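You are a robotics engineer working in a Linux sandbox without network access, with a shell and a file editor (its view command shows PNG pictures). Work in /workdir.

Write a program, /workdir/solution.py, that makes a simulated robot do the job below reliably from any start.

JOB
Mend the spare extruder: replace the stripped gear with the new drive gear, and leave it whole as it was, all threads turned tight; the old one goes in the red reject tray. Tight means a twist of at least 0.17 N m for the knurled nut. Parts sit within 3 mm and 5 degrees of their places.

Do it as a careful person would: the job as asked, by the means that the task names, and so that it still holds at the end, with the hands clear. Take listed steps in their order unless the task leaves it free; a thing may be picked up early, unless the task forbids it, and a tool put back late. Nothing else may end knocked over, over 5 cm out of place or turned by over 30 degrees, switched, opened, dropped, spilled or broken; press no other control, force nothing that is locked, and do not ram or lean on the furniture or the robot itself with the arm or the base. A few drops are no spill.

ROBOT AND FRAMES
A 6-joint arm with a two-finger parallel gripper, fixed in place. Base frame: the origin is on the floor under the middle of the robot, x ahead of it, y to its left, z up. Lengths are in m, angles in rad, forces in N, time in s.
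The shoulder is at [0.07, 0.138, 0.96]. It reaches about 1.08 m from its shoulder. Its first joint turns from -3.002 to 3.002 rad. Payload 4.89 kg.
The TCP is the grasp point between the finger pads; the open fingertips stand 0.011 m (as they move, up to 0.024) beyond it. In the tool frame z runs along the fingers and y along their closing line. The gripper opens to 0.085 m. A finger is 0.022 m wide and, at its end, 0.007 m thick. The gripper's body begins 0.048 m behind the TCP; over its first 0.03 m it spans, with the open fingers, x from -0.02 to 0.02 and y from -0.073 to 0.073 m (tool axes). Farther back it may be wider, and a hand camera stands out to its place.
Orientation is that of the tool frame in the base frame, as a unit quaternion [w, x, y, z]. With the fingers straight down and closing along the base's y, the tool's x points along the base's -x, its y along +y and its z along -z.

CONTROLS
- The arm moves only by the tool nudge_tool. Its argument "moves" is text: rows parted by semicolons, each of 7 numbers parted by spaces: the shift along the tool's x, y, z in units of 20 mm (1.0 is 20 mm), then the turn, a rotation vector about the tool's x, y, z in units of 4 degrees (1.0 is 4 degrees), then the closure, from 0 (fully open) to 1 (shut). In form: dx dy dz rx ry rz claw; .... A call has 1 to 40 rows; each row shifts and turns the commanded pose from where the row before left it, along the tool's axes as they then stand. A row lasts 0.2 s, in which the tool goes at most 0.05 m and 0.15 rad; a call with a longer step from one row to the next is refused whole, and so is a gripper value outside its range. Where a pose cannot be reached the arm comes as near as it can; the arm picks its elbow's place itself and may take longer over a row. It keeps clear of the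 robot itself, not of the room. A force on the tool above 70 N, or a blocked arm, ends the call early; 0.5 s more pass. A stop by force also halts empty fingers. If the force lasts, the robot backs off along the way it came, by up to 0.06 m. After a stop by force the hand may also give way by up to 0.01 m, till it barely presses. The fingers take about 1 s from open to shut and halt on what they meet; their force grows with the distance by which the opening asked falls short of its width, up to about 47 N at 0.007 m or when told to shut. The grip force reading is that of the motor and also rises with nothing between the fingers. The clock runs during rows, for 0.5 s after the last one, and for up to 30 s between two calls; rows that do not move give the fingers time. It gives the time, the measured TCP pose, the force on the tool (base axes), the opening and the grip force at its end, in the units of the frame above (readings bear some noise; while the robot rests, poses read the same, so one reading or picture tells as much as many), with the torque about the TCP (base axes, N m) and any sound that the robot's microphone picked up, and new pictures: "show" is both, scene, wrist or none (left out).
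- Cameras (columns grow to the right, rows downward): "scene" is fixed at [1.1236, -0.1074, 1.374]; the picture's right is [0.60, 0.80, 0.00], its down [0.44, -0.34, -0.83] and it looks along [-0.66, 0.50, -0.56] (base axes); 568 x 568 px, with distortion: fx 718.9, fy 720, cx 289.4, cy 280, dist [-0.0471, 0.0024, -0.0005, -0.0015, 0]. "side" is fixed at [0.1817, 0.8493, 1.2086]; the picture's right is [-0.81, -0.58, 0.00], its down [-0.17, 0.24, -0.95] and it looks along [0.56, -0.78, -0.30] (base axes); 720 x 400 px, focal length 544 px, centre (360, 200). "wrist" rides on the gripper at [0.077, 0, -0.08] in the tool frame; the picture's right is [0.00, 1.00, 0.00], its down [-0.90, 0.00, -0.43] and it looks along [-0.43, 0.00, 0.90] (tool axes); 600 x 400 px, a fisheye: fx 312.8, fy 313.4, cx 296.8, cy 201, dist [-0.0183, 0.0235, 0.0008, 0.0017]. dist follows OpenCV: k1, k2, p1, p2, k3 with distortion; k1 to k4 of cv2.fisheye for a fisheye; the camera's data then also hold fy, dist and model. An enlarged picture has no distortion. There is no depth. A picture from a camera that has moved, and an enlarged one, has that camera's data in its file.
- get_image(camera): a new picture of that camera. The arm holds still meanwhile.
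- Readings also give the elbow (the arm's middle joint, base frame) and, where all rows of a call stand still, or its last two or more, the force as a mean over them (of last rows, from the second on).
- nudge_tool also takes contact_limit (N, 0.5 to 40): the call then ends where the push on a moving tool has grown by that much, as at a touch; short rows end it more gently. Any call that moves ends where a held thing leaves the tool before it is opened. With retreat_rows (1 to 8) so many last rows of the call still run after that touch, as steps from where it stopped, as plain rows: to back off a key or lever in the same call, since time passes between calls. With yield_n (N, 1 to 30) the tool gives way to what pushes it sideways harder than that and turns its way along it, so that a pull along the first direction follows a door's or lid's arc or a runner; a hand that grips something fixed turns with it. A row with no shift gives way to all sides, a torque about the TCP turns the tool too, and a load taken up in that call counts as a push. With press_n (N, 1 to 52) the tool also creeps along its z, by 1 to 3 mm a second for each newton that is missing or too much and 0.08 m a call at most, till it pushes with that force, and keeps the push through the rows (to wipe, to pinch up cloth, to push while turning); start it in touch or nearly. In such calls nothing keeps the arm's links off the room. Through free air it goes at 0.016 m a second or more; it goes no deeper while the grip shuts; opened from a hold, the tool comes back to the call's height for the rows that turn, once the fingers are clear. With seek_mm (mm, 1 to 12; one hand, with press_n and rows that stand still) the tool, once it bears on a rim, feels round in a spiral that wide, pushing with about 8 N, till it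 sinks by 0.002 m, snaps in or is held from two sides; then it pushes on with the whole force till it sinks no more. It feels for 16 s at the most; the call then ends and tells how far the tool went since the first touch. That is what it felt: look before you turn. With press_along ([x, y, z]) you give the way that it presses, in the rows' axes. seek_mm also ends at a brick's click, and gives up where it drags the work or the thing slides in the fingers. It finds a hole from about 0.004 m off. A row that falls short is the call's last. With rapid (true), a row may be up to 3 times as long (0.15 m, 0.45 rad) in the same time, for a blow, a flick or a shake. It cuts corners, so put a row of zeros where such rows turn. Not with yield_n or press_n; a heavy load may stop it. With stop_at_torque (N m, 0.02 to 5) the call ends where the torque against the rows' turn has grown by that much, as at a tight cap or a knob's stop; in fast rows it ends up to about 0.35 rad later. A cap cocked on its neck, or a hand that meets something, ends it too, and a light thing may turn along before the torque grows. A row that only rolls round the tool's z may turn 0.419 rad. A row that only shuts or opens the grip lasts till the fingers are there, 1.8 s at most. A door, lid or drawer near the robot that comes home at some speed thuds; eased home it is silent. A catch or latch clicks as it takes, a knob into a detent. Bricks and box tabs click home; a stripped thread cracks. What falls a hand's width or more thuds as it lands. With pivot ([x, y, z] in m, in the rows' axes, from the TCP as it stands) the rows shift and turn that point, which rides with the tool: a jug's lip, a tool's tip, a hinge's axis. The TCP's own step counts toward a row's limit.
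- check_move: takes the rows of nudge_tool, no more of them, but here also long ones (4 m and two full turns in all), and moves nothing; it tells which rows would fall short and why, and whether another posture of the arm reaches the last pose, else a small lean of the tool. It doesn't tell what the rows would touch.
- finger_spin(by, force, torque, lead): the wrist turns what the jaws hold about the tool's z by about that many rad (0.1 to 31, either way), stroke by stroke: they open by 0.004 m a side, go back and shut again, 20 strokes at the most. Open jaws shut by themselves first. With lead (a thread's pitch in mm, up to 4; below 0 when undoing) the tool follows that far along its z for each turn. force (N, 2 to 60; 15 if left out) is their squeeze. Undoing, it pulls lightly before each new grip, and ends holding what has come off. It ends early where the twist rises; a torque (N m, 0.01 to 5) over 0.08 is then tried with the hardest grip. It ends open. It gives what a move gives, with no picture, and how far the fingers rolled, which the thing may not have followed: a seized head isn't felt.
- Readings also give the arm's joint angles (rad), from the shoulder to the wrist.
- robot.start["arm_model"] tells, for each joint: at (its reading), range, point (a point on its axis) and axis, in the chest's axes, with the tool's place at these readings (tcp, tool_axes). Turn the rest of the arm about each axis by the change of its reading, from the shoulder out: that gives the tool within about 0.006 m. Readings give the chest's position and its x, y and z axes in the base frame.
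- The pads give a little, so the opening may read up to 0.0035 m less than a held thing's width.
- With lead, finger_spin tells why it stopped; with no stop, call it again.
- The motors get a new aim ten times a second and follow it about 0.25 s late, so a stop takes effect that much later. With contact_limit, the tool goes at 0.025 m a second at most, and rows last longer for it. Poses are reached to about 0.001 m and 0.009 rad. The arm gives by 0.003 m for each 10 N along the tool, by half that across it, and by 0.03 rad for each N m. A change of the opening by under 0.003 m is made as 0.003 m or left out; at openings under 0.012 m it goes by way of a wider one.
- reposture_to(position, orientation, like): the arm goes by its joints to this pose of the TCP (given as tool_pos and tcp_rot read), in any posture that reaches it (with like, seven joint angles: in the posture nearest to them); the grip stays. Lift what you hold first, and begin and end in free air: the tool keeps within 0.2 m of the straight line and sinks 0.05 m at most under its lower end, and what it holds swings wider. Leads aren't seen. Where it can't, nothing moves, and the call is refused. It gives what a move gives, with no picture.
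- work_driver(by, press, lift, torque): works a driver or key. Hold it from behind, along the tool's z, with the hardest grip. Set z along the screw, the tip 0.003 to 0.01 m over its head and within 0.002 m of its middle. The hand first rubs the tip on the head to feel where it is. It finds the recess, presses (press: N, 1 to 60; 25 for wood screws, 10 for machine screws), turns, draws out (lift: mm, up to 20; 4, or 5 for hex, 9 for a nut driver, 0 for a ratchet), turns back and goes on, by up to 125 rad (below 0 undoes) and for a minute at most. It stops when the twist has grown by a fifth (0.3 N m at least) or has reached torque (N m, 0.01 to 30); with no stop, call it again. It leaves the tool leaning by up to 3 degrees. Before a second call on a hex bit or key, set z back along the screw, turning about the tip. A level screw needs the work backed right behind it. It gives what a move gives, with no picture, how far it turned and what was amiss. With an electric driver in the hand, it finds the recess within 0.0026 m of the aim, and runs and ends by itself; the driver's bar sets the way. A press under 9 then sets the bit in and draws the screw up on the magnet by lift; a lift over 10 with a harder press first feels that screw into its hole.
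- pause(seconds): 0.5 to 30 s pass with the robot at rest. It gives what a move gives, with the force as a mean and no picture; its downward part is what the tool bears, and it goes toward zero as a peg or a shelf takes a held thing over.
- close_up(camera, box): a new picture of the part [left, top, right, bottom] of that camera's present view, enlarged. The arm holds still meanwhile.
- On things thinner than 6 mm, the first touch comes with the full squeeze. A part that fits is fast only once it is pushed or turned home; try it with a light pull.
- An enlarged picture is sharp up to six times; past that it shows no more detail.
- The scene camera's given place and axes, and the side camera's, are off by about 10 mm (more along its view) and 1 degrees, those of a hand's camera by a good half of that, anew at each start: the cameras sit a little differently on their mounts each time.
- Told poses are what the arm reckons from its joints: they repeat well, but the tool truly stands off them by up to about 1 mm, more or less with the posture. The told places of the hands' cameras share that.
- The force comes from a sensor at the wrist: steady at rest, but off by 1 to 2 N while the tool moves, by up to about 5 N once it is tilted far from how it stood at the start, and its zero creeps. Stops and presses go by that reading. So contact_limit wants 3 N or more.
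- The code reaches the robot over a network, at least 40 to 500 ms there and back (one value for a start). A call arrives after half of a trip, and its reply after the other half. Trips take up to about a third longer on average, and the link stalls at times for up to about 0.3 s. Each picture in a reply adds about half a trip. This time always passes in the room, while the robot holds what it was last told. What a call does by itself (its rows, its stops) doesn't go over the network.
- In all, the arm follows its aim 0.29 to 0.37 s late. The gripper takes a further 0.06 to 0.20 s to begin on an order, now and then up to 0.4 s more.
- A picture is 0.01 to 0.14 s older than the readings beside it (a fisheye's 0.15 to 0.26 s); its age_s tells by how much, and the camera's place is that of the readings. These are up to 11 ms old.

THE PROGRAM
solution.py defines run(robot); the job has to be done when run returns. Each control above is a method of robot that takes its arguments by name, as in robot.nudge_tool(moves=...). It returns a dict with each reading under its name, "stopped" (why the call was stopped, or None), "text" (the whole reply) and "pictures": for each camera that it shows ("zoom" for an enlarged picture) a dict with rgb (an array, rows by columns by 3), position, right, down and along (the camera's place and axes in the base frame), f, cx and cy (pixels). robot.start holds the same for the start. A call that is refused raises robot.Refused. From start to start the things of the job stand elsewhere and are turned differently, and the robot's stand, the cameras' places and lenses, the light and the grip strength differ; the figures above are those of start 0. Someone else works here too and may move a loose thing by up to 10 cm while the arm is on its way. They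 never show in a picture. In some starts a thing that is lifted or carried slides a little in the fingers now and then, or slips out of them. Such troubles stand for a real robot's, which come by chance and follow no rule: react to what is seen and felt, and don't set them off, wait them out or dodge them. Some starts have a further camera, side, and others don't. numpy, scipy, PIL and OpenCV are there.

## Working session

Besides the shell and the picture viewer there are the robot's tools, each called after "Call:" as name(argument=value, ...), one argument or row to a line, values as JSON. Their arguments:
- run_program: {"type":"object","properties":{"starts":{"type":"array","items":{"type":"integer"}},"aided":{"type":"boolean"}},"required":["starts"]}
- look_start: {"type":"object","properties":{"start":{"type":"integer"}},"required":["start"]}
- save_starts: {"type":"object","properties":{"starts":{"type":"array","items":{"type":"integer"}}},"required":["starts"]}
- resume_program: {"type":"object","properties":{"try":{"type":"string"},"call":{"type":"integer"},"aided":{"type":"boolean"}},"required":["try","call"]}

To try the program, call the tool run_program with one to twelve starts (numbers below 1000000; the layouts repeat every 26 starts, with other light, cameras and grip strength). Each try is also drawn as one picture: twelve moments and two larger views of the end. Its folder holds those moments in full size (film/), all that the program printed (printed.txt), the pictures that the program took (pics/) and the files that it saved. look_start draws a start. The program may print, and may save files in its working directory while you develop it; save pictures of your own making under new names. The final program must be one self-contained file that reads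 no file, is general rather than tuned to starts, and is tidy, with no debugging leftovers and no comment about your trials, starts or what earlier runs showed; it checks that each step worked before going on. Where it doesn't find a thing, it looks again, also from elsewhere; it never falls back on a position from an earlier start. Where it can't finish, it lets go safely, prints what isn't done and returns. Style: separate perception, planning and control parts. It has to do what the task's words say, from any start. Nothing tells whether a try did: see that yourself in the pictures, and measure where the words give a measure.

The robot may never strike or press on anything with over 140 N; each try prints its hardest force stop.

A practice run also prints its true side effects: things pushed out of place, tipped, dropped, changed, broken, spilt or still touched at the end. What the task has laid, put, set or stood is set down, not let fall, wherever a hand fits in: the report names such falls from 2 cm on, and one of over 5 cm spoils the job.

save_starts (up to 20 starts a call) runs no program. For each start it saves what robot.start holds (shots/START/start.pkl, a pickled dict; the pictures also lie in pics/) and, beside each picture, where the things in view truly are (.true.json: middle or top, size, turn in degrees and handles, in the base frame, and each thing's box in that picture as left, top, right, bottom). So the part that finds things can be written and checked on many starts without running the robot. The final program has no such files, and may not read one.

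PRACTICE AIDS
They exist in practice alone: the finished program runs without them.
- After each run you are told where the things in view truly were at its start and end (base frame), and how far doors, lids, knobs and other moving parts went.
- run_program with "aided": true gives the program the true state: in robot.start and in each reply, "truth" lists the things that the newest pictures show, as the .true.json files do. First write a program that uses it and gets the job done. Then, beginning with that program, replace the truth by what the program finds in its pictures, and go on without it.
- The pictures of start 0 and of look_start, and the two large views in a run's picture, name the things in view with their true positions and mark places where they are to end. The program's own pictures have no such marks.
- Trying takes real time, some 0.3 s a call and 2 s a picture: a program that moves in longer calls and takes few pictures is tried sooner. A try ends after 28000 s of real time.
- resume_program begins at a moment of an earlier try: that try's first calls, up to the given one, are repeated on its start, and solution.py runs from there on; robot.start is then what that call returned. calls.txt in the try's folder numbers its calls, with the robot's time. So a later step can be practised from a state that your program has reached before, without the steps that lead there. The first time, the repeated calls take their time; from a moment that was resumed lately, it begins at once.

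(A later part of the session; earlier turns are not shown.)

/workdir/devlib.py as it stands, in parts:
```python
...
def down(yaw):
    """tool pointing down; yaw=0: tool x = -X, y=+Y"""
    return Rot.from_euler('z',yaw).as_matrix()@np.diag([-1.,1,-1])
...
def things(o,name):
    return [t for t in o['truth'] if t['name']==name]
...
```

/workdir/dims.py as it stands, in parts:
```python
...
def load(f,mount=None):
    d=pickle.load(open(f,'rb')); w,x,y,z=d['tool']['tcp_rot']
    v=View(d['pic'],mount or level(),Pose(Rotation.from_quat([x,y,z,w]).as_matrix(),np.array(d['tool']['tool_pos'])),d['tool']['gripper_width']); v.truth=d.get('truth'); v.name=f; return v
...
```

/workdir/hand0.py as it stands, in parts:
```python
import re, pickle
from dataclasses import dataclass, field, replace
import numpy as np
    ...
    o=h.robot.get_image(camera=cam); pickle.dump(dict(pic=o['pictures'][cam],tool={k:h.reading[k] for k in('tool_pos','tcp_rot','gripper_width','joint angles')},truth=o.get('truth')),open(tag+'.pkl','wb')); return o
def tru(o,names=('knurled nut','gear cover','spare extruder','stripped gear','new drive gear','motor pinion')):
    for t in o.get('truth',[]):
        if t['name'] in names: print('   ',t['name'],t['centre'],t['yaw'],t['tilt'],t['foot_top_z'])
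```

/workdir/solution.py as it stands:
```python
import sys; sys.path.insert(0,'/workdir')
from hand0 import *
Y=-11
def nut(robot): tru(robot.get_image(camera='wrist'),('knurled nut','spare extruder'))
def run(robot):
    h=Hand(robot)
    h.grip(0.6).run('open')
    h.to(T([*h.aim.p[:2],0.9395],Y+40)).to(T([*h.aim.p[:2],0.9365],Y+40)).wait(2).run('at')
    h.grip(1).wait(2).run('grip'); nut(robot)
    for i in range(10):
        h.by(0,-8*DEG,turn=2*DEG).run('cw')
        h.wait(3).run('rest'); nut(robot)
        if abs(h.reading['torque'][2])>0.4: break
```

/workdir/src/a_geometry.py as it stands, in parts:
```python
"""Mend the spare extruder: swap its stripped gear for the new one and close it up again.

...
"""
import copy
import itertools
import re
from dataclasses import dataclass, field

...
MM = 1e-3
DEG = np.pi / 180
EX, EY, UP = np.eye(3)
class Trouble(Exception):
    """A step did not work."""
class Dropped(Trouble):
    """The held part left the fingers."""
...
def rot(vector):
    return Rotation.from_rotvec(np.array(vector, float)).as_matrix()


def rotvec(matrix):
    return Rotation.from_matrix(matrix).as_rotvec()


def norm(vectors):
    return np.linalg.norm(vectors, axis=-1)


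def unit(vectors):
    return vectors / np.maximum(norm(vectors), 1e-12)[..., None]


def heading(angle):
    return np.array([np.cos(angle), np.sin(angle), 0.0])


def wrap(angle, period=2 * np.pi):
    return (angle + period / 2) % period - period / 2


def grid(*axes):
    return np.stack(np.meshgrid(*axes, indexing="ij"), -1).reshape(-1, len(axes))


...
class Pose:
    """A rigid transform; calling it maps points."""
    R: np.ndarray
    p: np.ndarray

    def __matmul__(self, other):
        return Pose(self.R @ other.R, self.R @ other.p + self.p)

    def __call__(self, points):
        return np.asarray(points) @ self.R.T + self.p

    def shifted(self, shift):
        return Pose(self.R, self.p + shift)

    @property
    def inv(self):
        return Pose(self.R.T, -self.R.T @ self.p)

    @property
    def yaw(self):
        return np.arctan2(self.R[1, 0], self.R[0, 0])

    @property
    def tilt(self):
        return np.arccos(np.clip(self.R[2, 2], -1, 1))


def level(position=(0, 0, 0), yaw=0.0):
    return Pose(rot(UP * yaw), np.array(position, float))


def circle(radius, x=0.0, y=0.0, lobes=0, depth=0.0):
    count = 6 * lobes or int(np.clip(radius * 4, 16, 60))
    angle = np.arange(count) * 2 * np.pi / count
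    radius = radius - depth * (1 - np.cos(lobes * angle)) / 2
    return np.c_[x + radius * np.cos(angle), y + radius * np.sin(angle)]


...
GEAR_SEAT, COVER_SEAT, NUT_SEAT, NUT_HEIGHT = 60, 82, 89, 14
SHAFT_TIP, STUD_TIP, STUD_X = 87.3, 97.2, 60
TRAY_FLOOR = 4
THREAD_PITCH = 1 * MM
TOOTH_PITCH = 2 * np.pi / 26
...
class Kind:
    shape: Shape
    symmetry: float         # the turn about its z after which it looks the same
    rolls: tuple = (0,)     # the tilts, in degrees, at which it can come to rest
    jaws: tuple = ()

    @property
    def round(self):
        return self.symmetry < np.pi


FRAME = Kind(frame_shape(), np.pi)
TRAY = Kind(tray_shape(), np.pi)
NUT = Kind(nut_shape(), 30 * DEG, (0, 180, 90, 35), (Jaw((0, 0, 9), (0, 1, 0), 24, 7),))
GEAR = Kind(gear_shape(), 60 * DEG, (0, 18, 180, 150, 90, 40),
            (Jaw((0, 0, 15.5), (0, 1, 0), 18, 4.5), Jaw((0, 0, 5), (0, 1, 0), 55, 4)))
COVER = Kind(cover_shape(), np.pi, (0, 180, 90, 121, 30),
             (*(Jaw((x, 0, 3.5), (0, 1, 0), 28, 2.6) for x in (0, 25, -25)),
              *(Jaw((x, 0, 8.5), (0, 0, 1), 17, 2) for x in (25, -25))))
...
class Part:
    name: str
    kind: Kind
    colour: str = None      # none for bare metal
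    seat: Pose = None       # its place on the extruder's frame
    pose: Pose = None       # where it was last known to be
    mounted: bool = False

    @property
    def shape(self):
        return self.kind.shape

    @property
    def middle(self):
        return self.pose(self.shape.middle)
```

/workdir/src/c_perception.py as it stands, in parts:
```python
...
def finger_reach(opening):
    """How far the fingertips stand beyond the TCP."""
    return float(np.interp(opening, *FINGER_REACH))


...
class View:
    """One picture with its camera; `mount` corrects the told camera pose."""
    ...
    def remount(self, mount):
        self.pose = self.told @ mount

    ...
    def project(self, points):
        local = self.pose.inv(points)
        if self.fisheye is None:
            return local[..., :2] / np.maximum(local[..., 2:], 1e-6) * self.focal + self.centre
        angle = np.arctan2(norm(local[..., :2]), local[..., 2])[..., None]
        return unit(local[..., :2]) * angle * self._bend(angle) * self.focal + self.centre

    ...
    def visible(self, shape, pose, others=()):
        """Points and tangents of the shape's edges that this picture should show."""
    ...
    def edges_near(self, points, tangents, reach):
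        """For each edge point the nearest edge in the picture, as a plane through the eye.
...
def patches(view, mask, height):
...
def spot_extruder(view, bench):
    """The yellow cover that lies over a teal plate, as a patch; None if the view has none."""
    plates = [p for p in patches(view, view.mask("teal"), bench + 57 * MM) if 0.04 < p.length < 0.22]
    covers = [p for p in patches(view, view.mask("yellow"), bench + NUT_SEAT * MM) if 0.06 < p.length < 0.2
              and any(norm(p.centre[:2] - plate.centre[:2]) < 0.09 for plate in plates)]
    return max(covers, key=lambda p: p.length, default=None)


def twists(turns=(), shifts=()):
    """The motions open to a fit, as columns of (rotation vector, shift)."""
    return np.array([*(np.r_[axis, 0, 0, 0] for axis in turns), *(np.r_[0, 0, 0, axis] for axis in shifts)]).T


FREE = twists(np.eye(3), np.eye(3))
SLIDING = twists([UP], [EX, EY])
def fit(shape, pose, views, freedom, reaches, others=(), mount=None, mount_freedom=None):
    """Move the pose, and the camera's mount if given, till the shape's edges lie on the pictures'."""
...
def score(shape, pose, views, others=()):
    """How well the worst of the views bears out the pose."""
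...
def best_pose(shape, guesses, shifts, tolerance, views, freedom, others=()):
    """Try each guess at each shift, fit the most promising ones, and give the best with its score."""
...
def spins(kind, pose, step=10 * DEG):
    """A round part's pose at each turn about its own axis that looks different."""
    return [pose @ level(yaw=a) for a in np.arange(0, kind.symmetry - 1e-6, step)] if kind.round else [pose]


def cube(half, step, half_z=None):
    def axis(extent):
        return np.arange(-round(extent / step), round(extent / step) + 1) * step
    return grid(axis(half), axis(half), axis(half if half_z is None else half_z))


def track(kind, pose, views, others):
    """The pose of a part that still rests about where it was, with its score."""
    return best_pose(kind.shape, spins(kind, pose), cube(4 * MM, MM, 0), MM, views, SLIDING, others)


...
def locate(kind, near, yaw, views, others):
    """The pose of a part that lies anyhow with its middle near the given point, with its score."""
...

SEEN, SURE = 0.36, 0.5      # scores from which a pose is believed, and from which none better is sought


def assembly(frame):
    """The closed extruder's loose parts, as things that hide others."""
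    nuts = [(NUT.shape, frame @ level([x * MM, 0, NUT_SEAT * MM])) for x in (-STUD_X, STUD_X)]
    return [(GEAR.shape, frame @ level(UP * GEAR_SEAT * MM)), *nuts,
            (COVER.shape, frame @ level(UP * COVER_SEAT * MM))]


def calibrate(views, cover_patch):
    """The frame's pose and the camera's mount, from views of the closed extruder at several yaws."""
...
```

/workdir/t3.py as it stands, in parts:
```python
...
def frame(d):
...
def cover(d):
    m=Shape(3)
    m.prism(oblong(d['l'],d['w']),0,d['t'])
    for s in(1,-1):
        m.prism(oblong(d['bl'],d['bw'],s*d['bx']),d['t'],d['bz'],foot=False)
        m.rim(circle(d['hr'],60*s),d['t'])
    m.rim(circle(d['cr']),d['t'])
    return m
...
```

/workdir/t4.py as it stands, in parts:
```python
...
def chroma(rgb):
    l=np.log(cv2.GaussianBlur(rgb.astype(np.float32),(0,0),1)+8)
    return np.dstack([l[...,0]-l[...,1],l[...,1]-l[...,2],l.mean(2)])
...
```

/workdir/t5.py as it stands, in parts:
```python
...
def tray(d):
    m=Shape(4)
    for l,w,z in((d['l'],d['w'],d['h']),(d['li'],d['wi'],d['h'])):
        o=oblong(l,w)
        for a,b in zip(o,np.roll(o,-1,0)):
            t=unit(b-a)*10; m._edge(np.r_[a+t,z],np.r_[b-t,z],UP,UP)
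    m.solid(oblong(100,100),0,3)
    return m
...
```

```bash
cd /workdir && cat >> src/c_perception.py <<'E'


def triangulate(sightings):
    """The point nearest to the lines of sight of patches seen from several places."""
    across = [np.eye(3) - np.outer(*[unit(p.centre - p.eye)] * 2) for p in sightings]
    return np.linalg.solve(sum(across), sum(a @ p.eye for a, p in zip(across, sightings)))


class Bench:
    """The bench top: where it is bare, and how high the unnamed things on it may stand."""
    CELL, HALF, LAYER, LAYERS = 0.005, 0.55, 0.01, 27

    def __init__(self, views, centre):
        self.z = centre[2]
        self.origin = centre[:2] - self.HALF
        steps = np.arange(0, 2 * self.HALF, self.CELL)
        self.cells = (self.origin + grid(steps, steps)).reshape(len(steps), len(steps), 2)
        self.wood = self._wood_colour(views, centre)
        self.empty = np.zeros((self.LAYERS, len(steps), len(steps)), bool)
        for view in views:
            self._carve(view)
        self.bare = ndimage.binary_opening(self.empty[0], iterations=2)
        hull = cv2.convexHull(cv2.findNonZero(self.bare.astype(np.uint8)))
        self.extent = cv2.fillConvexPoly(np.zeros(self.bare.shape, np.uint8), hull, 1) > 0
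        heights = np.cumprod(~self.empty, 0).sum(0) * self.LAYER * self.extent
        self.heights = ndimage.grey_dilation(ndimage.grey_opening(heights, 2), 5)

    @staticmethod
    def _wood_colour(views, centre):
        samples = []
        for view in views:
            pixels = view.project(centre + cube(0.2, 0.01, 0))
            columns, rows = pixels[view.inside(pixels)].astype(int).T
            samples.append(view.chroma[rows, columns])
        samples = np.vstack(samples)
        return np.median(samples[((samples > 0.04) & (samples < 0.5)).all(1)], 0)

    def wood_mask(self, view):
        u, v = np.moveaxis(view.chroma - self.wood, -1, 0)
        like = (u + v > -0.17) & (u + v < 0.45) & (np.abs(u - v) < 0.17) & (view.lab[..., 0] > 25)
        return ndimage.binary_opening(like, iterations=2)

    def _carve(self, view):
        """Whatever lies between the camera and bare wood is empty."""
        wood = ndimage.binary_erosion(self.wood_mask(view))
        for layer, empty in enumerate(self.empty):
            heights = np.full(empty.shape, self.z + layer * self.LAYER)
            pixels = view.project(np.dstack([self.cells, heights]))
            inside = view.inside(pixels)
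            columns, rows = pixels[inside].round().astype(int).T
            empty[inside] |= wood[rows, columns]

    def read(self, layer, points):
        index = np.clip(((points[..., :2] - self.origin) / self.CELL).round().astype(int), 0, len(layer) - 1)
        return layer[index[..., 0], index[..., 1]]

    def under(self, points, margin):
        """The cells under the outline of these points, widened by the margin."""
        corners = ((points[:, :2] - self.origin) / self.CELL).round().astype(np.int32)
        inside = cv2.fillConvexPoly(np.zeros(self.bare.shape, np.uint8), cv2.convexHull(corners[:, ::-1].copy()), 1)
        return ndimage.distance_transform_edt(inside == 0) * self.CELL <= margin

    def explain(self, part):
        """Leave a thing that has been recognised to its own, exact shape."""
        self.heights[self.under(part.pose(part.shape.skin), 0.025)] = 0


class Camera:
    """Takes the hand camera's pictures."""

    def __init__(self, robot, hand):
        self.robot, self.hand = robot, hand
        self.mount = level()
        first = View(robot.start["pictures"]["wrist"], self.mount)
        self.on_tool, self.lens = hand.measured.pose.inv @ first.told, first

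    def _view(self, picture):
        view = View(picture, self.mount, self.hand.measured.pose, self.hand.opening)
        if self.hand.load:
            view.blockers.append((self.hand.load.shape, view.tool @ self.hand.hold))
        return view

    def wide(self):
        return self._view(self.robot.get_image(camera="wrist")["pictures"]["wrist"])

    def close(self, point, radius):
        self.lens.pose = self.hand.measured.pose @ self.on_tool @ self.mount
        half = self.lens.focal[0] * np.arctan(radius / norm(point - self.lens.pose.p))
        half = np.clip(half, 50, self.lens.size.min() / 2 - 1)
        centre = np.clip(self.lens.project(point), half, self.lens.size - half)
        box = [int(value) for value in (*(centre - half), *(centre + half))]
        return self._view(self.robot.close_up(camera="wrist", box=box)["pictures"]["zoom"])
E
cat > src/d_planning.py <<'E'


# ======================================================================================
# Planning
# ======================================================================================

DOWN = np.diag([-1.0, 1.0, -1.0])
ARM_AXIS = np.array([0.06, 0.0, 0.96])      # the first joint's axis, at the shoulder's height
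ARM_LENGTH, ARM_OFFSET, WRIST_LENGTH, HAND_LENGTH = 0.817, 0.134, 0.1, 0.242
ROLL_RANGE = 167 * DEG
CLEARANCE = 8 * MM
JAW_PLAY = 10 * MM                          # how much wider than the part the fingers open


def bearing(point):
    """The first joint's angle when the wrist is over this point."""
    x, y, _ = point - ARM_AXIS
    return np.arctan2(y, x) - np.arcsin(min(ARM_OFFSET / np.hypot(x, y), 1))


def outward(point):
    return unit((point - ARM_AXIS) * [1, 1, 0])


@dataclass(frozen=True, eq=False)
class Aim:
    """A pose of the tool as place, yaw (counted as the wrist winds) and lean off the vertical."""
    p: np.ndarray
    yaw: float
    lean: np.ndarray = field(default_factory=lambda: np.zeros(3))

    @staticmethod
    def of(pose):
        axis = np.cross(-UP, pose.R[:, 2])
        lean = unit(axis) * np.arctan2(norm(axis), -pose.R[2, 2])
        ahead = bearing(pose.p - HAND_LENGTH * pose.R[:, 2])
        return Aim(pose.p, ahead + wrap(Pose(rot(-lean) @ pose.R @ DOWN, pose.p).yaw - ahead), lean)

    @functools.cached_property
    def pose(self):
        return Pose(rot(self.lean) @ rot(UP * self.yaw) @ DOWN, self.p)

    def shifted(self, shift):
        return Aim(self.p + shift, self.yaw, self.lean)

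    def turned(self, angle, about):
        """Turned about the vertical through a point."""
        turn = rot(UP * angle)
        return Aim(about + turn @ (self.p - about), self.yaw + angle, turn @ self.lean)

    def blend(self, other, t):
        return Aim(self.p + t * (other.p - self.p), self.yaw + t * (other.yaw - self.yaw),
                   self.lean + t * (other.lean - self.lean))

    def angle_to(self, other):
        return abs(other.yaw - self.yaw) + norm(other.lean - self.lean)

    @functools.cached_property
    def wrist(self):
        """The middles of the two wrist housings."""
        outer = self.p - HAND_LENGTH * self.pose.R[:, 2]
        sideways = heading(bearing(outer) + np.pi / 2)
        return outer, outer + WRIST_LENGTH * unit(np.cross(sideways, self.pose.R[:, 2]))

    @property
    def slack(self):
        """How much farther the arm could stretch."""
        return ARM_LENGTH - np.sqrt(max(norm(self.wrist[1] - ARM_AXIS) ** 2 - ARM_OFFSET ** 2, 0))

    @property
    def reachable(self):
        winding = abs(self.yaw - bearing(self.wrist[0])) + 0.35 * norm(self.lean)
        return self.slack > 4 * MM and winding < ROLL_RANGE

    def drawn_in(self):
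        """Moved towards the robot as far as it takes to be within reach."""
        aim = self
        for _ in range(20):
            if aim.slack < 6 * MM:
                aim = aim.shifted(outward(aim.p) * (aim.slack - 8 * MM))
        return aim


@functools.lru_cache(maxsize=None)
def _hand_points(opening):
    half, tip = opening / 2, finger_reach(opening * MM) / MM
    outline = [(11, half, tip), (11, half + 7, tip), (11, half + 7.5, tip - 11), (11, half + 9, tip - 22),
               (13, half + 16, tip - 32), (15, half + 24, tip - 44), (20, half + 33, -45), (22, half + 33, -78)]
    fingers = [(x * reach, side * y, z) for reach, y, z in outline for x in (-1, -0.5, 0, 0.5, 1) for side in (1, -1)]
    body = [(*point, z) for z in (-80, -110, -140, -170, -200) for point in circle(48)[::5]]
    camera = grid([50, 78, 104], [-24, 0, 24], [-62, -95, -125])
    box = grid([-70], [-30, 0, 30], [-76, -105, -135])
    return np.vstack([fingers, grid([-20, 0, 20], [-20, 0, 20], [-46]), body, camera, box]) * MM


def hand_points(opening):
    """Points on the outside of the hand, in the tool's frame."""
    return _hand_points(round(opening / MM))


HOUSING = 0.065 * unit(grid(*[[-1, 0, 1]] * 3))


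class Room:
    """All that the hand has to keep clear of."""

    def __init__(self, bench, parts):
        self.bench, self.parts = bench, parts

    @property
    def placed(self):
        return [part for part in self.parts if part.pose]

    def others(self, part):
        return [(other.shape, other.pose) for other in self.placed if other is not part]

    def depth(self, points):
        """How deep each point lies in the bench or a known part; negative in free air."""
        depth = self.bench.z - points[:, 2]
        for part in self.placed:
            near = norm(points - part.middle) < part.shape.radius + 0.02
            if near.any():
                depth[near] = np.maximum(depth[near], part.shape.depth(part.pose.inv(points[near])))
        return depth

    def risk(self, aim, points, margin=CLEARANCE):
        """A cost for coming close to things with these points of the tool; infinite where the aim is impossible."""
        if not aim.reachable:
            return np.inf
        points = np.vstack([aim.pose(points), *(centre + HOUSING for centre in aim.wrist)])
        depth = self.depth(points).max()
        if depth > 0:
            return np.inf
        heights = self.bench.read(self.bench.heights, points)
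        clutter = np.clip(self.bench.z + heights + margin - points[:, 2], 0, 0.03)[heights > 0]
        return 10 * max(depth + margin, 0) + 5 * clutter.max(initial=0) + clutter.sum()

    def first_hit(self, eye, point):
        """Where the line of sight through a point first meets the bench or a known part."""
        line = eye + np.arange(0.05, 1.2, 0.002)[:, None] * unit(point - eye)
        return line[np.argmax(self.depth(line) > 0)]


def cheapest(options, penalty, what):
    """The option with the least cost plus penalty; the penalties are worked out only as needed."""
    best, least = None, np.inf
    for cost, option in sorted(options, key=lambda entry: entry[0]):
        if cost >= least:
            break
        cost += penalty(option)
        if cost < least:
            best, least = option, cost
    if best is None:
        raise Trouble(f"no way to {what}")
    return best


def plan_path(start, goal, points, room):
    """Waypoints of a short, low way that keeps the given points of the tool clear of things."""
    def legs(path):
        return zip([start, *path], path)

    def risk(path):
        total = 0
        for a, b in legs(path):
            count = int(max(norm(b.p - a.p) / 0.01, a.angle_to(b) / 0.15))
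            total += sum(min(room.risk(a.blend(b, (i + 0.5) / count), points), 50) for i in range(count))
        return total

    paths = []
    rises = (0, 0.015, 0.035, 0.06, 0.1, 0.15, 0.22)
    for first, last in itertools.product(rises, rises):
        a, b = start.shifted(UP * first).drawn_in(), goal.shifted(UP * last).drawn_in()
        ends = ([a] if first else []), ([b] if last else []) + [goal]
        middle = a.blend(b, 0.5)
        paths += [ends[0] + via + ends[1] for via in ([], [middle.shifted(-0.12 * outward(middle.p))])]
    return cheapest([(sum(norm(b.p - a.p) for a, b in legs(path)), path) for path in paths], risk, "travel")


def survey_aims(centre):
    """High poses from which the wide lens sees the bench around a point from several sides."""
    out = outward(centre)
    left, base = np.cross(UP, out), centre - 0.09 * out + UP * 0.29
    stations = ((-0.14, 85), (0.12, 85), (0.14, 0), (-0.12, 0), (-0.08, -85), (0.14, -85))
    return [Aim(base + left * side, bearing(centre) + turn * DEG).drawn_in() for side, turn in stations]


def plan_view(target, distance, yaw, points, room, unlike=None):
    """A pose that points the hand at a target, near the given yaw, and seeing it from another side than `unlike`."""
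    def eye(aim):
        return unit(aim.pose([0.077, 0, -0.08]) - target)

    options = []
    for lean, turn, back in itertools.product((0, 12, 25, 40), np.arange(-180, 181, 20) * DEG, (0, 0.05, 0.1)):
        aim = Aim(target, yaw + turn, np.cross(-UP, outward(target)) * lean * DEG)
        aim = aim.shifted(-aim.pose.R[:, 2] * (distance + back))
        if unlike is None or eye(aim) @ eye(unlike) < np.cos(24 * DEG):
            options.append((0.05 * abs(turn) + 0.2 * lean * DEG + 2 * back, aim))
    return cheapest(options, lambda aim: room.risk(aim, points), "look at the place")


def best_attitude(kind, hold, width):
    """How to tilt a held part to set it down as nearly upright as the hand allows: (tilt, rotation)."""
    axis = unit(hold.R[1] * [1, 1, 0]) if kind.round else EX
    tilts = np.array(sorted(range(-175, 181, 5), key=abs)) * DEG
    downs = np.outer(np.cos(tilts), -UP) + np.outer(np.sin(tilts), np.cross(axis, UP))
    foot = (kind.shape.skin @ downs.T).max(0)
    fall = (hold.inv(hand_points(width + JAW_PLAY)) @ downs.T).max(0) - foot
    allowed = np.where((tilts == 0) | kind.round, -0.4 * MM, 9 * MM)
    possible = (fall < allowed) & (downs @ hold.R[2] > np.cos(68 * DEG))
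    wrong = np.minimum(np.abs(tilts), np.pi - np.abs(tilts)) if kind.scrap else np.abs(tilts)
    best = np.argmin(np.where(possible, wrong, np.inf))
    return (wrong[best] if possible[best] else np.inf), rot(axis * tilts[best])


@dataclass(frozen=True, eq=False)
class Grasp:
    hold: Pose      # the part in the tool's frame
    width: float
    cost: float

    @property
    def opening(self):
        return self.width + JAW_PLAY


@functools.lru_cache(maxsize=None)
def grasps(kind):
    """All ways to take a part. Square and deep ones, and ones that set it upright, cost least."""
    found = []
    for jaw, side, swing in itertools.product(kind.jaws, (1, -1), np.arange(-180, 180, 10) * DEG):
        width, y = jaw.width * MM, side * np.array(jaw.axis, float)
        z = rot(y * swing) @ (EY if y[2] else -UP)
        axes = np.array([np.cross(y, z), y, z])
        for across, deeper in itertools.product((0, 4, -4, 7, -7), (0, 3, 6, -2)):
            on_pad = np.array([across * MM, 0, finger_reach(width) - (jaw.depth + deeper) * MM])
            hold = Pose(axes, on_pad - axes @ jaw.point * MM)
            if jaw.depth + deeper < 2 or kind.shape.depth(hold.inv(hand_points(width + MM))).max() > -0.2 * MM:
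                continue
            cost = (best_attitude(kind, hold, width)[0] + 0.15 * np.arccos(abs(z[2])) + 0.01 * abs(across)
                    + 0.01 * abs(deeper) + 0.03 * (deeper < 0) + 0.03 * kind.jaws.index(jaw))
            turns = np.arange(0, 180, 15) * DEG if kind.round else [0]
            found += [Grasp(hold @ level(yaw=turn), width, cost) for turn in turns if np.isfinite(cost)]
    return found


def squared(part):
    """The part's pose; a round one's is spun so that its x axis is level."""
    if not part.kind.round:
        return part.pose
    z = part.pose.R[:, 2]
    x = unit(np.cross(UP, z)) if abs(z[2]) < 0.99 else unit(EX - z * z[0])
    return Pose(np.c_[x, np.cross(z, x), z], part.pose.p)


HOVER = 0.03


def backed_off(aim, distance=HOVER):
    return aim.shifted(-aim.pose.R[:, 2] * distance)


def plan_grasp(part, room, yaw):
    """The best grasp for a part as it lies, with the tool's aim."""
    pose, options = squared(part), []
    for grasp in grasps(part.kind):
        R = pose.R @ grasp.hold.R.T
        if R[2, 2] < -np.cos(62 * DEG):
            turn = abs(wrap(np.arctan2(-R[0, 1], R[1, 1]) - yaw))
            options.append((grasp.cost + 0.1 * np.arccos(min(-R[2, 2], 1)) + 0.02 * turn, grasp))

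    def risk(grasp):
        aim = Aim.of(pose @ grasp.hold.inv)
        total = room.risk(aim, np.vstack([hand_points(grasp.opening), hand_points(grasp.width + MM)]), 2 * MM)
        for distance in (HOVER, HOVER / 2):
            if np.isfinite(total):
                total += room.risk(backed_off(aim, distance), hand_points(grasp.opening), 2 * MM)
        return total if aim.shifted(UP * 0.02).reachable else np.inf

    grasp = cheapest(options, risk, f"take the {part.name}")
    return grasp, Aim.of(pose @ grasp.hold.inv)


def plan_placing(part, hold, goals, rise, opening, room, yaw):
    """Of the (cost, pose) goals for a held part the best, with the tool's aim. A round part may be spun."""
    options = []
    for cost, goal in goals:
        aim = Aim.of(goal @ hold.inv)
        turns = yaw - aim.yaw + np.arange(-180, 180, 15) * DEG if part.kind.round else [0]
        for turn in turns:
            options.append((cost + 0.03 * abs(aim.yaw + turn - yaw), (aim, turn, goal(part.shape.middle))))

    def spun(option):
        aim, turn, centre = option
        return Aim.of(aim.turned(turn, centre).pose)

    def risk(option):
        aim = spun(option)
        return sum(room.risk(aim.shifted(UP * height), hand_points(opening), 2 * MM) for height in (10 * MM, rise))

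    return spun(cheapest(options, risk, f"put the {part.name} down"))


def resting(part, attitude, point):
    """The pose in which a part with this attitude stands on a point."""
    skin = part.shape.skin @ attitude.T
    return Pose(attitude, point - (attitude @ part.shape.middle) * [1, 1, 0] - UP * skin[:, 2].min())


def free_space(room, without=()):
    """For each cell of the bench, the distance to the nearest thing or edge."""
    bare = room.bench.bare.copy()
    for part in room.placed:
        if part not in without:
            bare &= ~room.bench.under(part.pose(part.shape.skin), 0)
    return ndimage.distance_transform_edt(bare) * Bench.CELL


def parking_goals(part, attitude, near, room):
    """(Cost, pose) for bare places near a point, away from things and from the bench's edge."""
    bench, space = room.bench, free_space(room)
    inland = ndimage.distance_transform_edt(bench.extent) * Bench.CELL
    spots = np.c_[bench.cells[::3, ::3][space[::3, ::3] > 0.028], np.zeros(np.sum(space[::3, ::3] > 0.028))]
    spots[:, 2] = bench.z
    goals = []
    for yaw in [0] if part.kind.round else np.arange(0, 360, 20) * DEG:
        pose = resting(part, rot(UP * yaw) @ attitude, np.zeros(3))
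        footprints = spots[:, None] + pose(part.shape.skin)
        room_left, margin = bench.read(space, footprints).min(1), bench.read(inland, footprints).min(1)
        costs = (norm((spots - near)[:, :2]) + 4 * np.maximum(0.045 - room_left, 0)
                 + 2 * np.maximum(0.11 - margin, 0))
        goals += [(cost, pose.shifted(spot)) for cost, spot, left in zip(costs, spots, room_left) if left > 0.016]
    goals = (goal for goal in sorted(goals, key=lambda entry: entry[0])
             if Aim(goal[1].p + UP * 0.14, 0).slack > 0.02)
    return list(itertools.islice(goals, 60 if part.kind.round else 300))


def nut_aim(frame, stud, tips, yaw):
    """Straight over a stud, with the fingertips this far above the cover."""
    return Aim(frame(stud.p) + UP * (tips + finger_reach(NUT.jaws[0].width * MM)), yaw)


def across_yaw(frame, stud, low, high):
    """The yaw between two offsets from the arm's bearing at which the jaws close most nearly across the cover."""
    ahead = bearing(frame(stud.p))
    yaws = ahead + np.arange(low, high + 1e-6, DEG)
    return yaws[np.argmin(np.abs(wrap(yaws - frame.yaw, np.pi)) + 1e-3 * np.abs(yaws - ahead))]


def plan_slide(frame, studs, riders, room):
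    """The shortest slide over bare bench that brings both nuts well within reach."""
    def slack(shift):
        return min(nut_aim(frame.pose.shifted(shift), stud, 0.027, 0).slack for stud in studs)

    if slack(np.zeros(3)) > 8 * MM:
        return None
    inward = np.arctan2(*-outward(frame.pose.p)[1::-1])
    shifts = [heading(inward + turn) * length for turn in np.arange(-70, 71, 10) * DEG
              for length in np.arange(0.01, 0.15, 0.005)]
    options = [(norm(shift), shift) for shift in shifts if slack(shift) > 14 * MM]
    return cheapest(options, lambda shift: slide_risk(frame, shift, riders, room), "bring the extruder within reach")


def slide_risk(frame, shift, riders, room):
    """A cost for the share of the ground swept by the extruder that is not known to be bare."""
    bench, skin = room.bench, frame.pose(frame.shape.skin)
    swept = bench.under(np.vstack([skin, skin + shift]), 0.005) & ~bench.under(skin, 0.015)
    return 0.002 * np.sum(swept & (free_space(room, [frame, *riders]) == 0))
E
cat > src/e_control.py <<'E'


# ======================================================================================
# Control
# ======================================================================================

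FULL_OPENING = 0.085


class Hand:
    """Queues rows of motion, runs them, and keeps track of the commanded pose and of what is held."""

    def __init__(self, robot):
        self.robot, self.reading = robot, robot.start
        self.aim, self.claw, self.rows = self.measured, 0.0, []
        self.load = self.hold = None

    @property
    def measured(self):
        w, x, y, z = self.reading["tcp_rot"]
        return Aim.of(Pose(Rotation.from_quat([x, y, z, w]).as_matrix(), np.array(self.reading["tool_pos"])))

    @property
    def opening(self):
        return self.reading["gripper_width"]

    @property
    def points(self):
        """The outside of the hand and of its load, in the tool's frame."""
        if self.load:
            return np.vstack([hand_points(self.opening), self.hold(self.load.shape.skin)])
        return hand_points(FULL_OPENING * (1 - self.claw))

    def _row(self, aim):
        step = self.aim.pose.inv @ aim.pose
        self.rows.append((self.aim, aim, [*step.p / 0.02, *rotvec(step.R) / (4 * DEG), self.claw]))
        self.aim = aim

    def to(self, goal, step=0.025, turn=0.14):
        start = self.aim
        count = int(np.ceil(max(norm(goal.p - start.p) / step, start.angle_to(goal) / turn, 1e-6)))
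        for i in range(1, count + 1):
            self._row(start.blend(goal, i / count))
        return self

    def by(self, shift, step=0.025):
        return self.to(self.aim.shifted(shift), step)

    def roll(self, angle, turn=0.41):
        """Turn about the tool's own z; positive is anticlockwise from above."""
        return self.to(self.aim.turned(angle, self.aim.p) if not self.aim.lean.any()
                       else Aim(self.aim.p, self.aim.yaw + angle, self.aim.lean), turn=turn)

    def jaws(self, opening):
        claw = float(np.clip(1 - opening / FULL_OPENING, 0, 1))
        if claw != self.claw:
            self.claw = claw
            self._row(self.aim)
        return self

    def wait(self, rows=2):
        for _ in range(rows):
            self._row(self.aim)
        return self

    def run(self, **guards):
        """Run the queued rows. True if one of the guards (contact, torque) ended them."""
        rows, self.rows = self.rows, []
        for first in range(0, len(rows), 40):
            batch = rows[first:first + 40]
            moves = "; ".join(" ".join(f"{value:.5f}" for value in row) for _, _, row in batch)
            try:
                self.reading = self.robot.nudge_tool(moves=moves, **guards)
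            except self.robot.Refused as refusal:
                self.aim = batch[0][0]
                raise Trouble(f"the robot refused a move: {refusal}") from refusal
            say('    run', len(batch), guards or '', self.reading['time_s'], self.reading['tool_pos'], 'e', np.round((self.measured.p - self.aim.p) / MM, 1), 'yaw %.1f' % (self.measured.yaw / DEG), 'F', self.reading['ft_force'], 'Tz', self.reading['torque'][2], 'w', self.opening, self.reading['finger_force'], self.reading['stopped'] or '', low=1)  #DEV
            if self.reading["stopped"]:
                return self._stopped(self.reading["stopped"], batch, guards)
        return False

    def _stopped(self, why, batch, guards):
        self.aim = self.measured
        row = re.search(r"row (\d+)", why)
        if row and "on the row" in why:
            start, end, _ = batch[int(row.group(1)) - 1]
            line = end.p - start.p
            self.aim = start.blend(end, (self.measured.p - start.p) @ line / max(line @ line, 1e-12))
        if "left the tool" in why:
            raise Dropped(why)
        if not guards:
            raise Trouble(f"the arm was stopped: {why}")
        return True

    def follow(self, path, step):
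        """Go through free air along the waypoints and come to rest on the last one."""
        for waypoint in path:
            self.to(waypoint, step).wait(1)
        self.wait(1).run()
        goal, reached = path[-1], self.measured
        if norm(goal.p - reached.p) > 0.01 or goal.angle_to(reached) > 0.08:
            raise Trouble("the arm did not get where it was sent")
        if norm(goal.p - reached.p) > 0.7 * MM or goal.angle_to(reached) > 0.5 * DEG:
            self.aim = reached
            self.to(goal).wait().run()

    def feel(self, goal, force, step=MM):
        """Creep towards a pose; True if something is met on the way."""
        return self.to(goal, step).run(contact_limit=force)

    def squeeze(self, width):
        """Shut the fingers and check that they halt on a thing of this width."""
        self.jaws(0).wait(1).run()
        if abs(self.opening - width) > 4 * MM:
            raise Trouble(f"the fingers closed to {self.opening / MM:.0f} mm instead of {width / MM:.0f} mm")
E
python3 - <<'E'
s=open('/workdir/src/a_geometry.py').read()
s=s.replace('import copy\nimport itertools','import copy\nimport functools\nimport itertools').replace('from dataclasses import dataclass, field','from dataclasses import dataclass, field, replace')
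s=s.replace('''    jaws: tuple = ()
''','''    jaws: tuple = ()
    scrap: bool = False     # may end either way up
''')
s=s.replace('''    @property
    def middle(self):
        return (self.skin''','''    def carrying(self, riders):
        """A copy that also has the solids of the (shape, pose) riders."""
        whole = copy.copy(self)
        whole.solids = self.solids + [(normals @ pose.R.T, offsets + normals @ pose.R.T @ pose.p)
                                      for shape, pose in riders for normals, offsets in shape.solids]
        return whole

    @functools.cached_property
    def middle(self):
        return (self.skin''').replace('''    @property
    def radius''','''    @functools.cached_property
    def radius''')
open('/workdir/src/a_geometry.py','w').write(s)
E
```

```text
(no output)
```

```bash
cd /workdir && python3 - <<'E'
s=open('src/e_control.py').read()
a=s.index('    def roll('); b=s.index('    def jaws(')
s=s[:a]+'''    def roll(self, angle, turn=0.41):
        """Turn about the tool's own z; positive is anticlockwise from above."""
        return self.to(replace(self.aim, yaw=self.aim.yaw + angle), turn=turn)

    def swing(self, angle, about):
        """Turn about the vertical through a point."""
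        count = int(np.ceil(abs(angle) / 0.14))
        for _ in range(count):
            self._row(self.aim.turned(angle / count, about))
        return self

'''+s[b:]
s=s.replace('''    def squeeze(''','''    def ease(self):
        """Stop pressing down."""
        return self.by(UP * max(self.measured.p[2] - self.aim.p[2], 0))

    def squeeze(''')
open('src/e_control.py','w').write(s)

s=open('src/d_planning.py').read()
s=s.replace('''as nearly upright as the hand allows: (tilt, rotation)."""''','''as nearly upright as the hand allows.

    Gives the tilt that is left, the part's rotation, and how far the fingers then reach below it."""''')
s=s.replace('''np.inf), rot(axis * tilts[best])''','''np.inf), rot(axis * tilts[best]), max(fall[best], 0)''')
s=s.replace("for height in (10 * MM, rise))","for height in (MM, rise))")
open('src/d_planning.py','w').write(s)

s=open('src/c_perception.py').read()
s=s.replace('''SEEN, SURE = 0.36, 0.5      # scores from which a pose is believed, and from which none better is sought


''','''def locate_in_hand(kind, expected, view):
    """The pose of a held part, which may have slid or tipped between the pads, with its score."""
    x, y, z = view.tool.R.T
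    spin = [expected.R[:, 2]] if kind.round else []
    guesses = spins(kind, expected)
    firm = best_pose(kind.shape, guesses, np.zeros((1, 3)), 0.7 * MM, [view], twists(spin, [x, y]))
    pivot = expected(kind.shape.middle)
    guesses = [Pose(rot(y * tip), pivot) @ pose.shifted(-pivot)
               for tip in np.arange(-35, 36, 5) * DEG for pose in guesses]
    shifts = grid(*[np.arange(-10, 10.1, 2) * MM] * 2) @ [x, z]
    slid = best_pose(kind.shape, guesses, shifts, 1.5 * MM, [view], twists([*spin, y], [x, y, z]))
    say('  in hand: firm', np.round(view.tool.R.T @ (firm[0].p - expected.p) / MM, 2), '%.2f' % firm[1], 'slid', np.round(view.tool.R.T @ (slid[0](kind.shape.middle) - pivot) / MM, 2), 'tip %.1f' % (np.cross(expected.R[:, 2], slid[0].R[:, 2]) @ y / DEG), '%.2f' % slid[1])  #DEV
    return firm if abs((firm[0].p - expected.p) @ x) < 0.7 * MM and firm[1] > slid[1] - 0.03 else slid


def has_colour(part, pose, view):
    """Whether the picture shows the part's colour at this pose; tells the two gears apart."""
    outline = cv2.convexHull(view.project(pose(part.shape.skin)).astype(np.int32))
    inside = cv2.fillConvexPoly(np.zeros(view.rgb.shape[:2], np.uint8), outline, 1) > 0
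    share = view.mask(part.colour or "orange")[inside].sum() / max(inside.sum(), 1)
    return share > 0.08 if part.colour else share < 0.3


''')
s=s.replace('''FREE = twists(''','''SEEN, SURE = 0.36, 0.5      # scores from which a pose is believed, and from which none better is sought
FREE = twists(''')
open('src/c_perception.py','w').write(s)
s=open('src/a_geometry.py').read()
s=s.replace('''    pose: Pose = None       # where it was last known to be
    mounted: bool = False
''','''    pin: float = 0.0        # how far above the seat the shaft or stud that takes it ends
    pose: Pose = None       # none while it is held or lost
    hint: np.ndarray = None     # where to begin a search
''')
open('src/a_geometry.py','w').write(s)
E
cat > src/f_job.py <<'E'


# ======================================================================================
# The job
# ======================================================================================

USUAL_BENCH_HEIGHT = 0.8        # only to aim the first look; the real height is measured
TIGHT = 0.19                    # N m, with a margin for the sensor's noise
NUT_WIDTH, NUT_OPENING = 24 * MM, 31 * MM
THREAD_LENGTH = 6.5 * MM
TRIES = 7


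class Job:
    def __init__(self, robot):
        self.robot, self.hand = robot, Hand(robot)
        self.camera = Camera(robot, self.hand)

        def on_frame(seat, tip, x=0):
            return {"seat": level(np.array([x, 0, seat]) * MM), "pin": (tip - seat) * MM}

        self.frame = Part("extruder", FRAME, "teal")
        self.tray = Part("reject tray", TRAY, "red")
        self.cover = Part("gear cover", COVER, "yellow", **on_frame(COVER_SEAT, STUD_TIP))
        self.old_gear = Part("stripped gear", replace(GEAR, scrap=True), **on_frame(GEAR_SEAT, SHAFT_TIP))
        self.new_gear = Part("new drive gear", GEAR, "orange", **on_frame(GEAR_SEAT, SHAFT_TIP))
        self.nuts = [Part(f"{which} knurled nut", NUT, **on_frame(NUT_SEAT, STUD_TIP, x))
                     for which, x in (("first", -STUD_X), ("second", STUD_X))]
        self.parts = [self.frame, self.tray, self.cover, self.old_gear, self.new_gear, *self.nuts]
        self.room, self.overview, self.slid = None, [], np.zeros(3)

    def steps(self):
        return [
            ("find the extruder", self.measure),
            *((f"find the {part.name}", self.find, part) for part in (self.tray, self.new_gear)),
            ("bring the extruder within reach", self.bring_near),
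            *((f"take off the {part.name}", self.take_off, part) for part in (*self.nuts, self.cover)),
            ("put the stripped gear in the reject tray", self.discard),
            *((f"fit the {part.name}", self.mount, part) for part in (self.new_gear, self.cover)),
            *((f"fit and tighten the {nut.name}", self.fasten, nut) for nut in self.nuts),
            ("slide the extruder back to its place", self.put_back),
        ]

    def run(self):
        steps = self.steps()
        while steps and self.insist(*steps[0]):
            steps.pop(0)
        self.withdraw()
        print("Not done: " + "; ".join(step[0] for step in steps) if steps else "The extruder is mended.")

    def insist(self, name, step, *arguments):
        """Do a step; after a mishap, tidy up and do it again from how things then are."""
        say('==', name)  #DEV
        for attempt in range(TRIES):
            try:
                if attempt:
                    self.recover()
                step(*arguments)
                return True
            except Trouble as trouble:
                print(f"While trying to {name}: {trouble}")
                if isinstance(trouble, Dropped):
                    self.lose_load()
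        return False

    # ---- mishaps

    def lose_load(self):
        hand = self.hand
        if hand.load:
            hand.load.hint = (hand.measured.pose @ hand.hold).p
        hand.load = None

    def recover(self):
        """Get the hand empty and into free air."""
        hand = self.hand
        if hand.load and hand.opening < 0.01:
            self.lose_load()
        if not hand.load:
            hand.jaws(max(hand.opening + JAW_PLAY * (hand.claw == 1), 0.03)).wait(5).run()
        hand.feel(backed_off(hand.aim).drawn_in(), 15, 5 * MM)
        if hand.load:
            self.lay_aside(hand.load)

    def withdraw(self):
        """Leave nothing in the hand, and the hand well above the work."""
        for _ in range(2):
            try:
                if self.hand.load:
                    self.recover()
            except Trouble as trouble:
                print(f"While letting go: {trouble}")
        try:
            if self.hand.load:
                self.hand.feel(self.hand.aim.shifted(-UP * 0.2), 4, 3 * MM)
                self.let_go()
            if self.room:
                self.hand.jaws(max(self.hand.opening, 0.03))
                above = self.hand.aim.p * [1, 1, 0] + UP * (self.room.bench.z + 0.28)
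                self.travel(Aim(above, bearing(above)).drawn_in())
        except Trouble as trouble:
            print(f"While withdrawing: {trouble}")

    # ---- what is where

    def offset(self, part):
        """A part's pose relative to its seat."""
        return (self.frame.pose @ part.seat).inv @ part.pose

    def on_pin(self, part):
        if not (part.seat and part.pose and self.frame.pose):
            return False
        offset = self.offset(part)
        return norm(offset.p[:2]) < 3 * MM and -2 * MM < offset.p[2] < part.pin and offset.tilt < 12 * DEG

    def seated(self, part):
        return self.on_pin(part) and self.offset(part).p[2] < 1.5 * MM and self.offset(part).tilt < 3 * DEG

    @property
    def riders(self):
        return [part for part in self.parts if self.on_pin(part)]

    def note(self, part, pose):
        """Take a new pose for a part, the same way round as before; the frame takes its riders along."""
        if part.pose and not part.kind.round and pose.R[:, 0] @ part.pose.R[:, 0] < 0:
            pose = pose @ level(yaw=np.pi)
        for rider in self.riders if part is self.frame else ():
            rider.pose = pose @ part.pose.inv @ rider.pose
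        part.pose = pose
        part.hint = part.middle

    def appearance(self, part):
        """What to match in the pictures for a part, and the things that may hide it."""
        riders = self.riders if part is self.frame else []
        shape = part.shape.carrying([(rider.shape, part.pose.inv @ rider.pose) for rider in riders])
        others = [(other.shape, other.pose) for other in self.room.placed if other not in (part, *riders)]
        return replace(part.kind, shape=shape), others

    # ---- looking

    def travel(self, goal, opening=None):
        hand = self.hand
        if opening:
            hand.jaws(opening).run()
        hand.aim = hand.measured
        hand.follow(plan_path(hand.aim, goal, hand.points, self.room), 0.02 if hand.load else 0.03)

    def look_at(self, point, radius, distance=0.07, yaw=None, unlike=None):
        opening = None if self.hand.load else FULL_OPENING
        points = self.hand.points if self.hand.load else hand_points(FULL_OPENING)
        yaw = self.hand.aim.yaw if yaw is None else yaw
        self.travel(plan_view(point, distance + 0.04 * bool(self.hand.load), yaw, points, self.room, unlike), opening)
        return self.camera.close(point, radius)

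    def look_around(self, centre):
        views = []
        for aim in survey_aims(centre):
            if self.room:
                self.travel(aim)
            else:
                self.hand.follow([aim], 0.04)
            views.append(self.camera.wide())
        return views

    def survey(self):
        """Find the extruder from afar and map the bench around it."""
        views = [View(picture, level()) for picture in self.robot.start["pictures"].values()]
        guesses = [patch.centre for patch in filter(None, (spot_extruder(v, USUAL_BENCH_HEIGHT) for v in views))]
        guesses = [np.mean(guesses, 0)] if guesses else []
        guesses += [0.85 * heading(turn * DEG) + UP * (USUAL_BENCH_HEIGHT + NUT_SEAT * MM) for turn in (20, -20, 60)]
        for guess in guesses:
            bench = guess - UP * (NUT_SEAT * MM - 0.02)
            self.overview = self.look_around(bench)
            sightings = list(filter(None, (spot_extruder(view, bench[2]) for view in self.overview)))
            if len(sightings) >= 3:
                centre = triangulate(sightings) - UP * NUT_SEAT * MM
                self.room = Room(Bench(self.overview, centre), self.parts)
                return level(centre, np.angle(sum(np.exp(2j * patch.yaw) for patch in sightings)) / 2)
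        raise Trouble("the extruder is nowhere in sight")

    def assume_closed(self, frame):
        self.frame.pose = None
        self.note(self.frame, frame)
        for part in (self.old_gear, self.cover, *self.nuts):
            self.note(part, frame @ part.seat)
        self.room.bench.explain(self.frame)

    def measure(self):
        """Measure the extruder's pose together with how the hand's camera really sits."""
        self.camera.mount = level()
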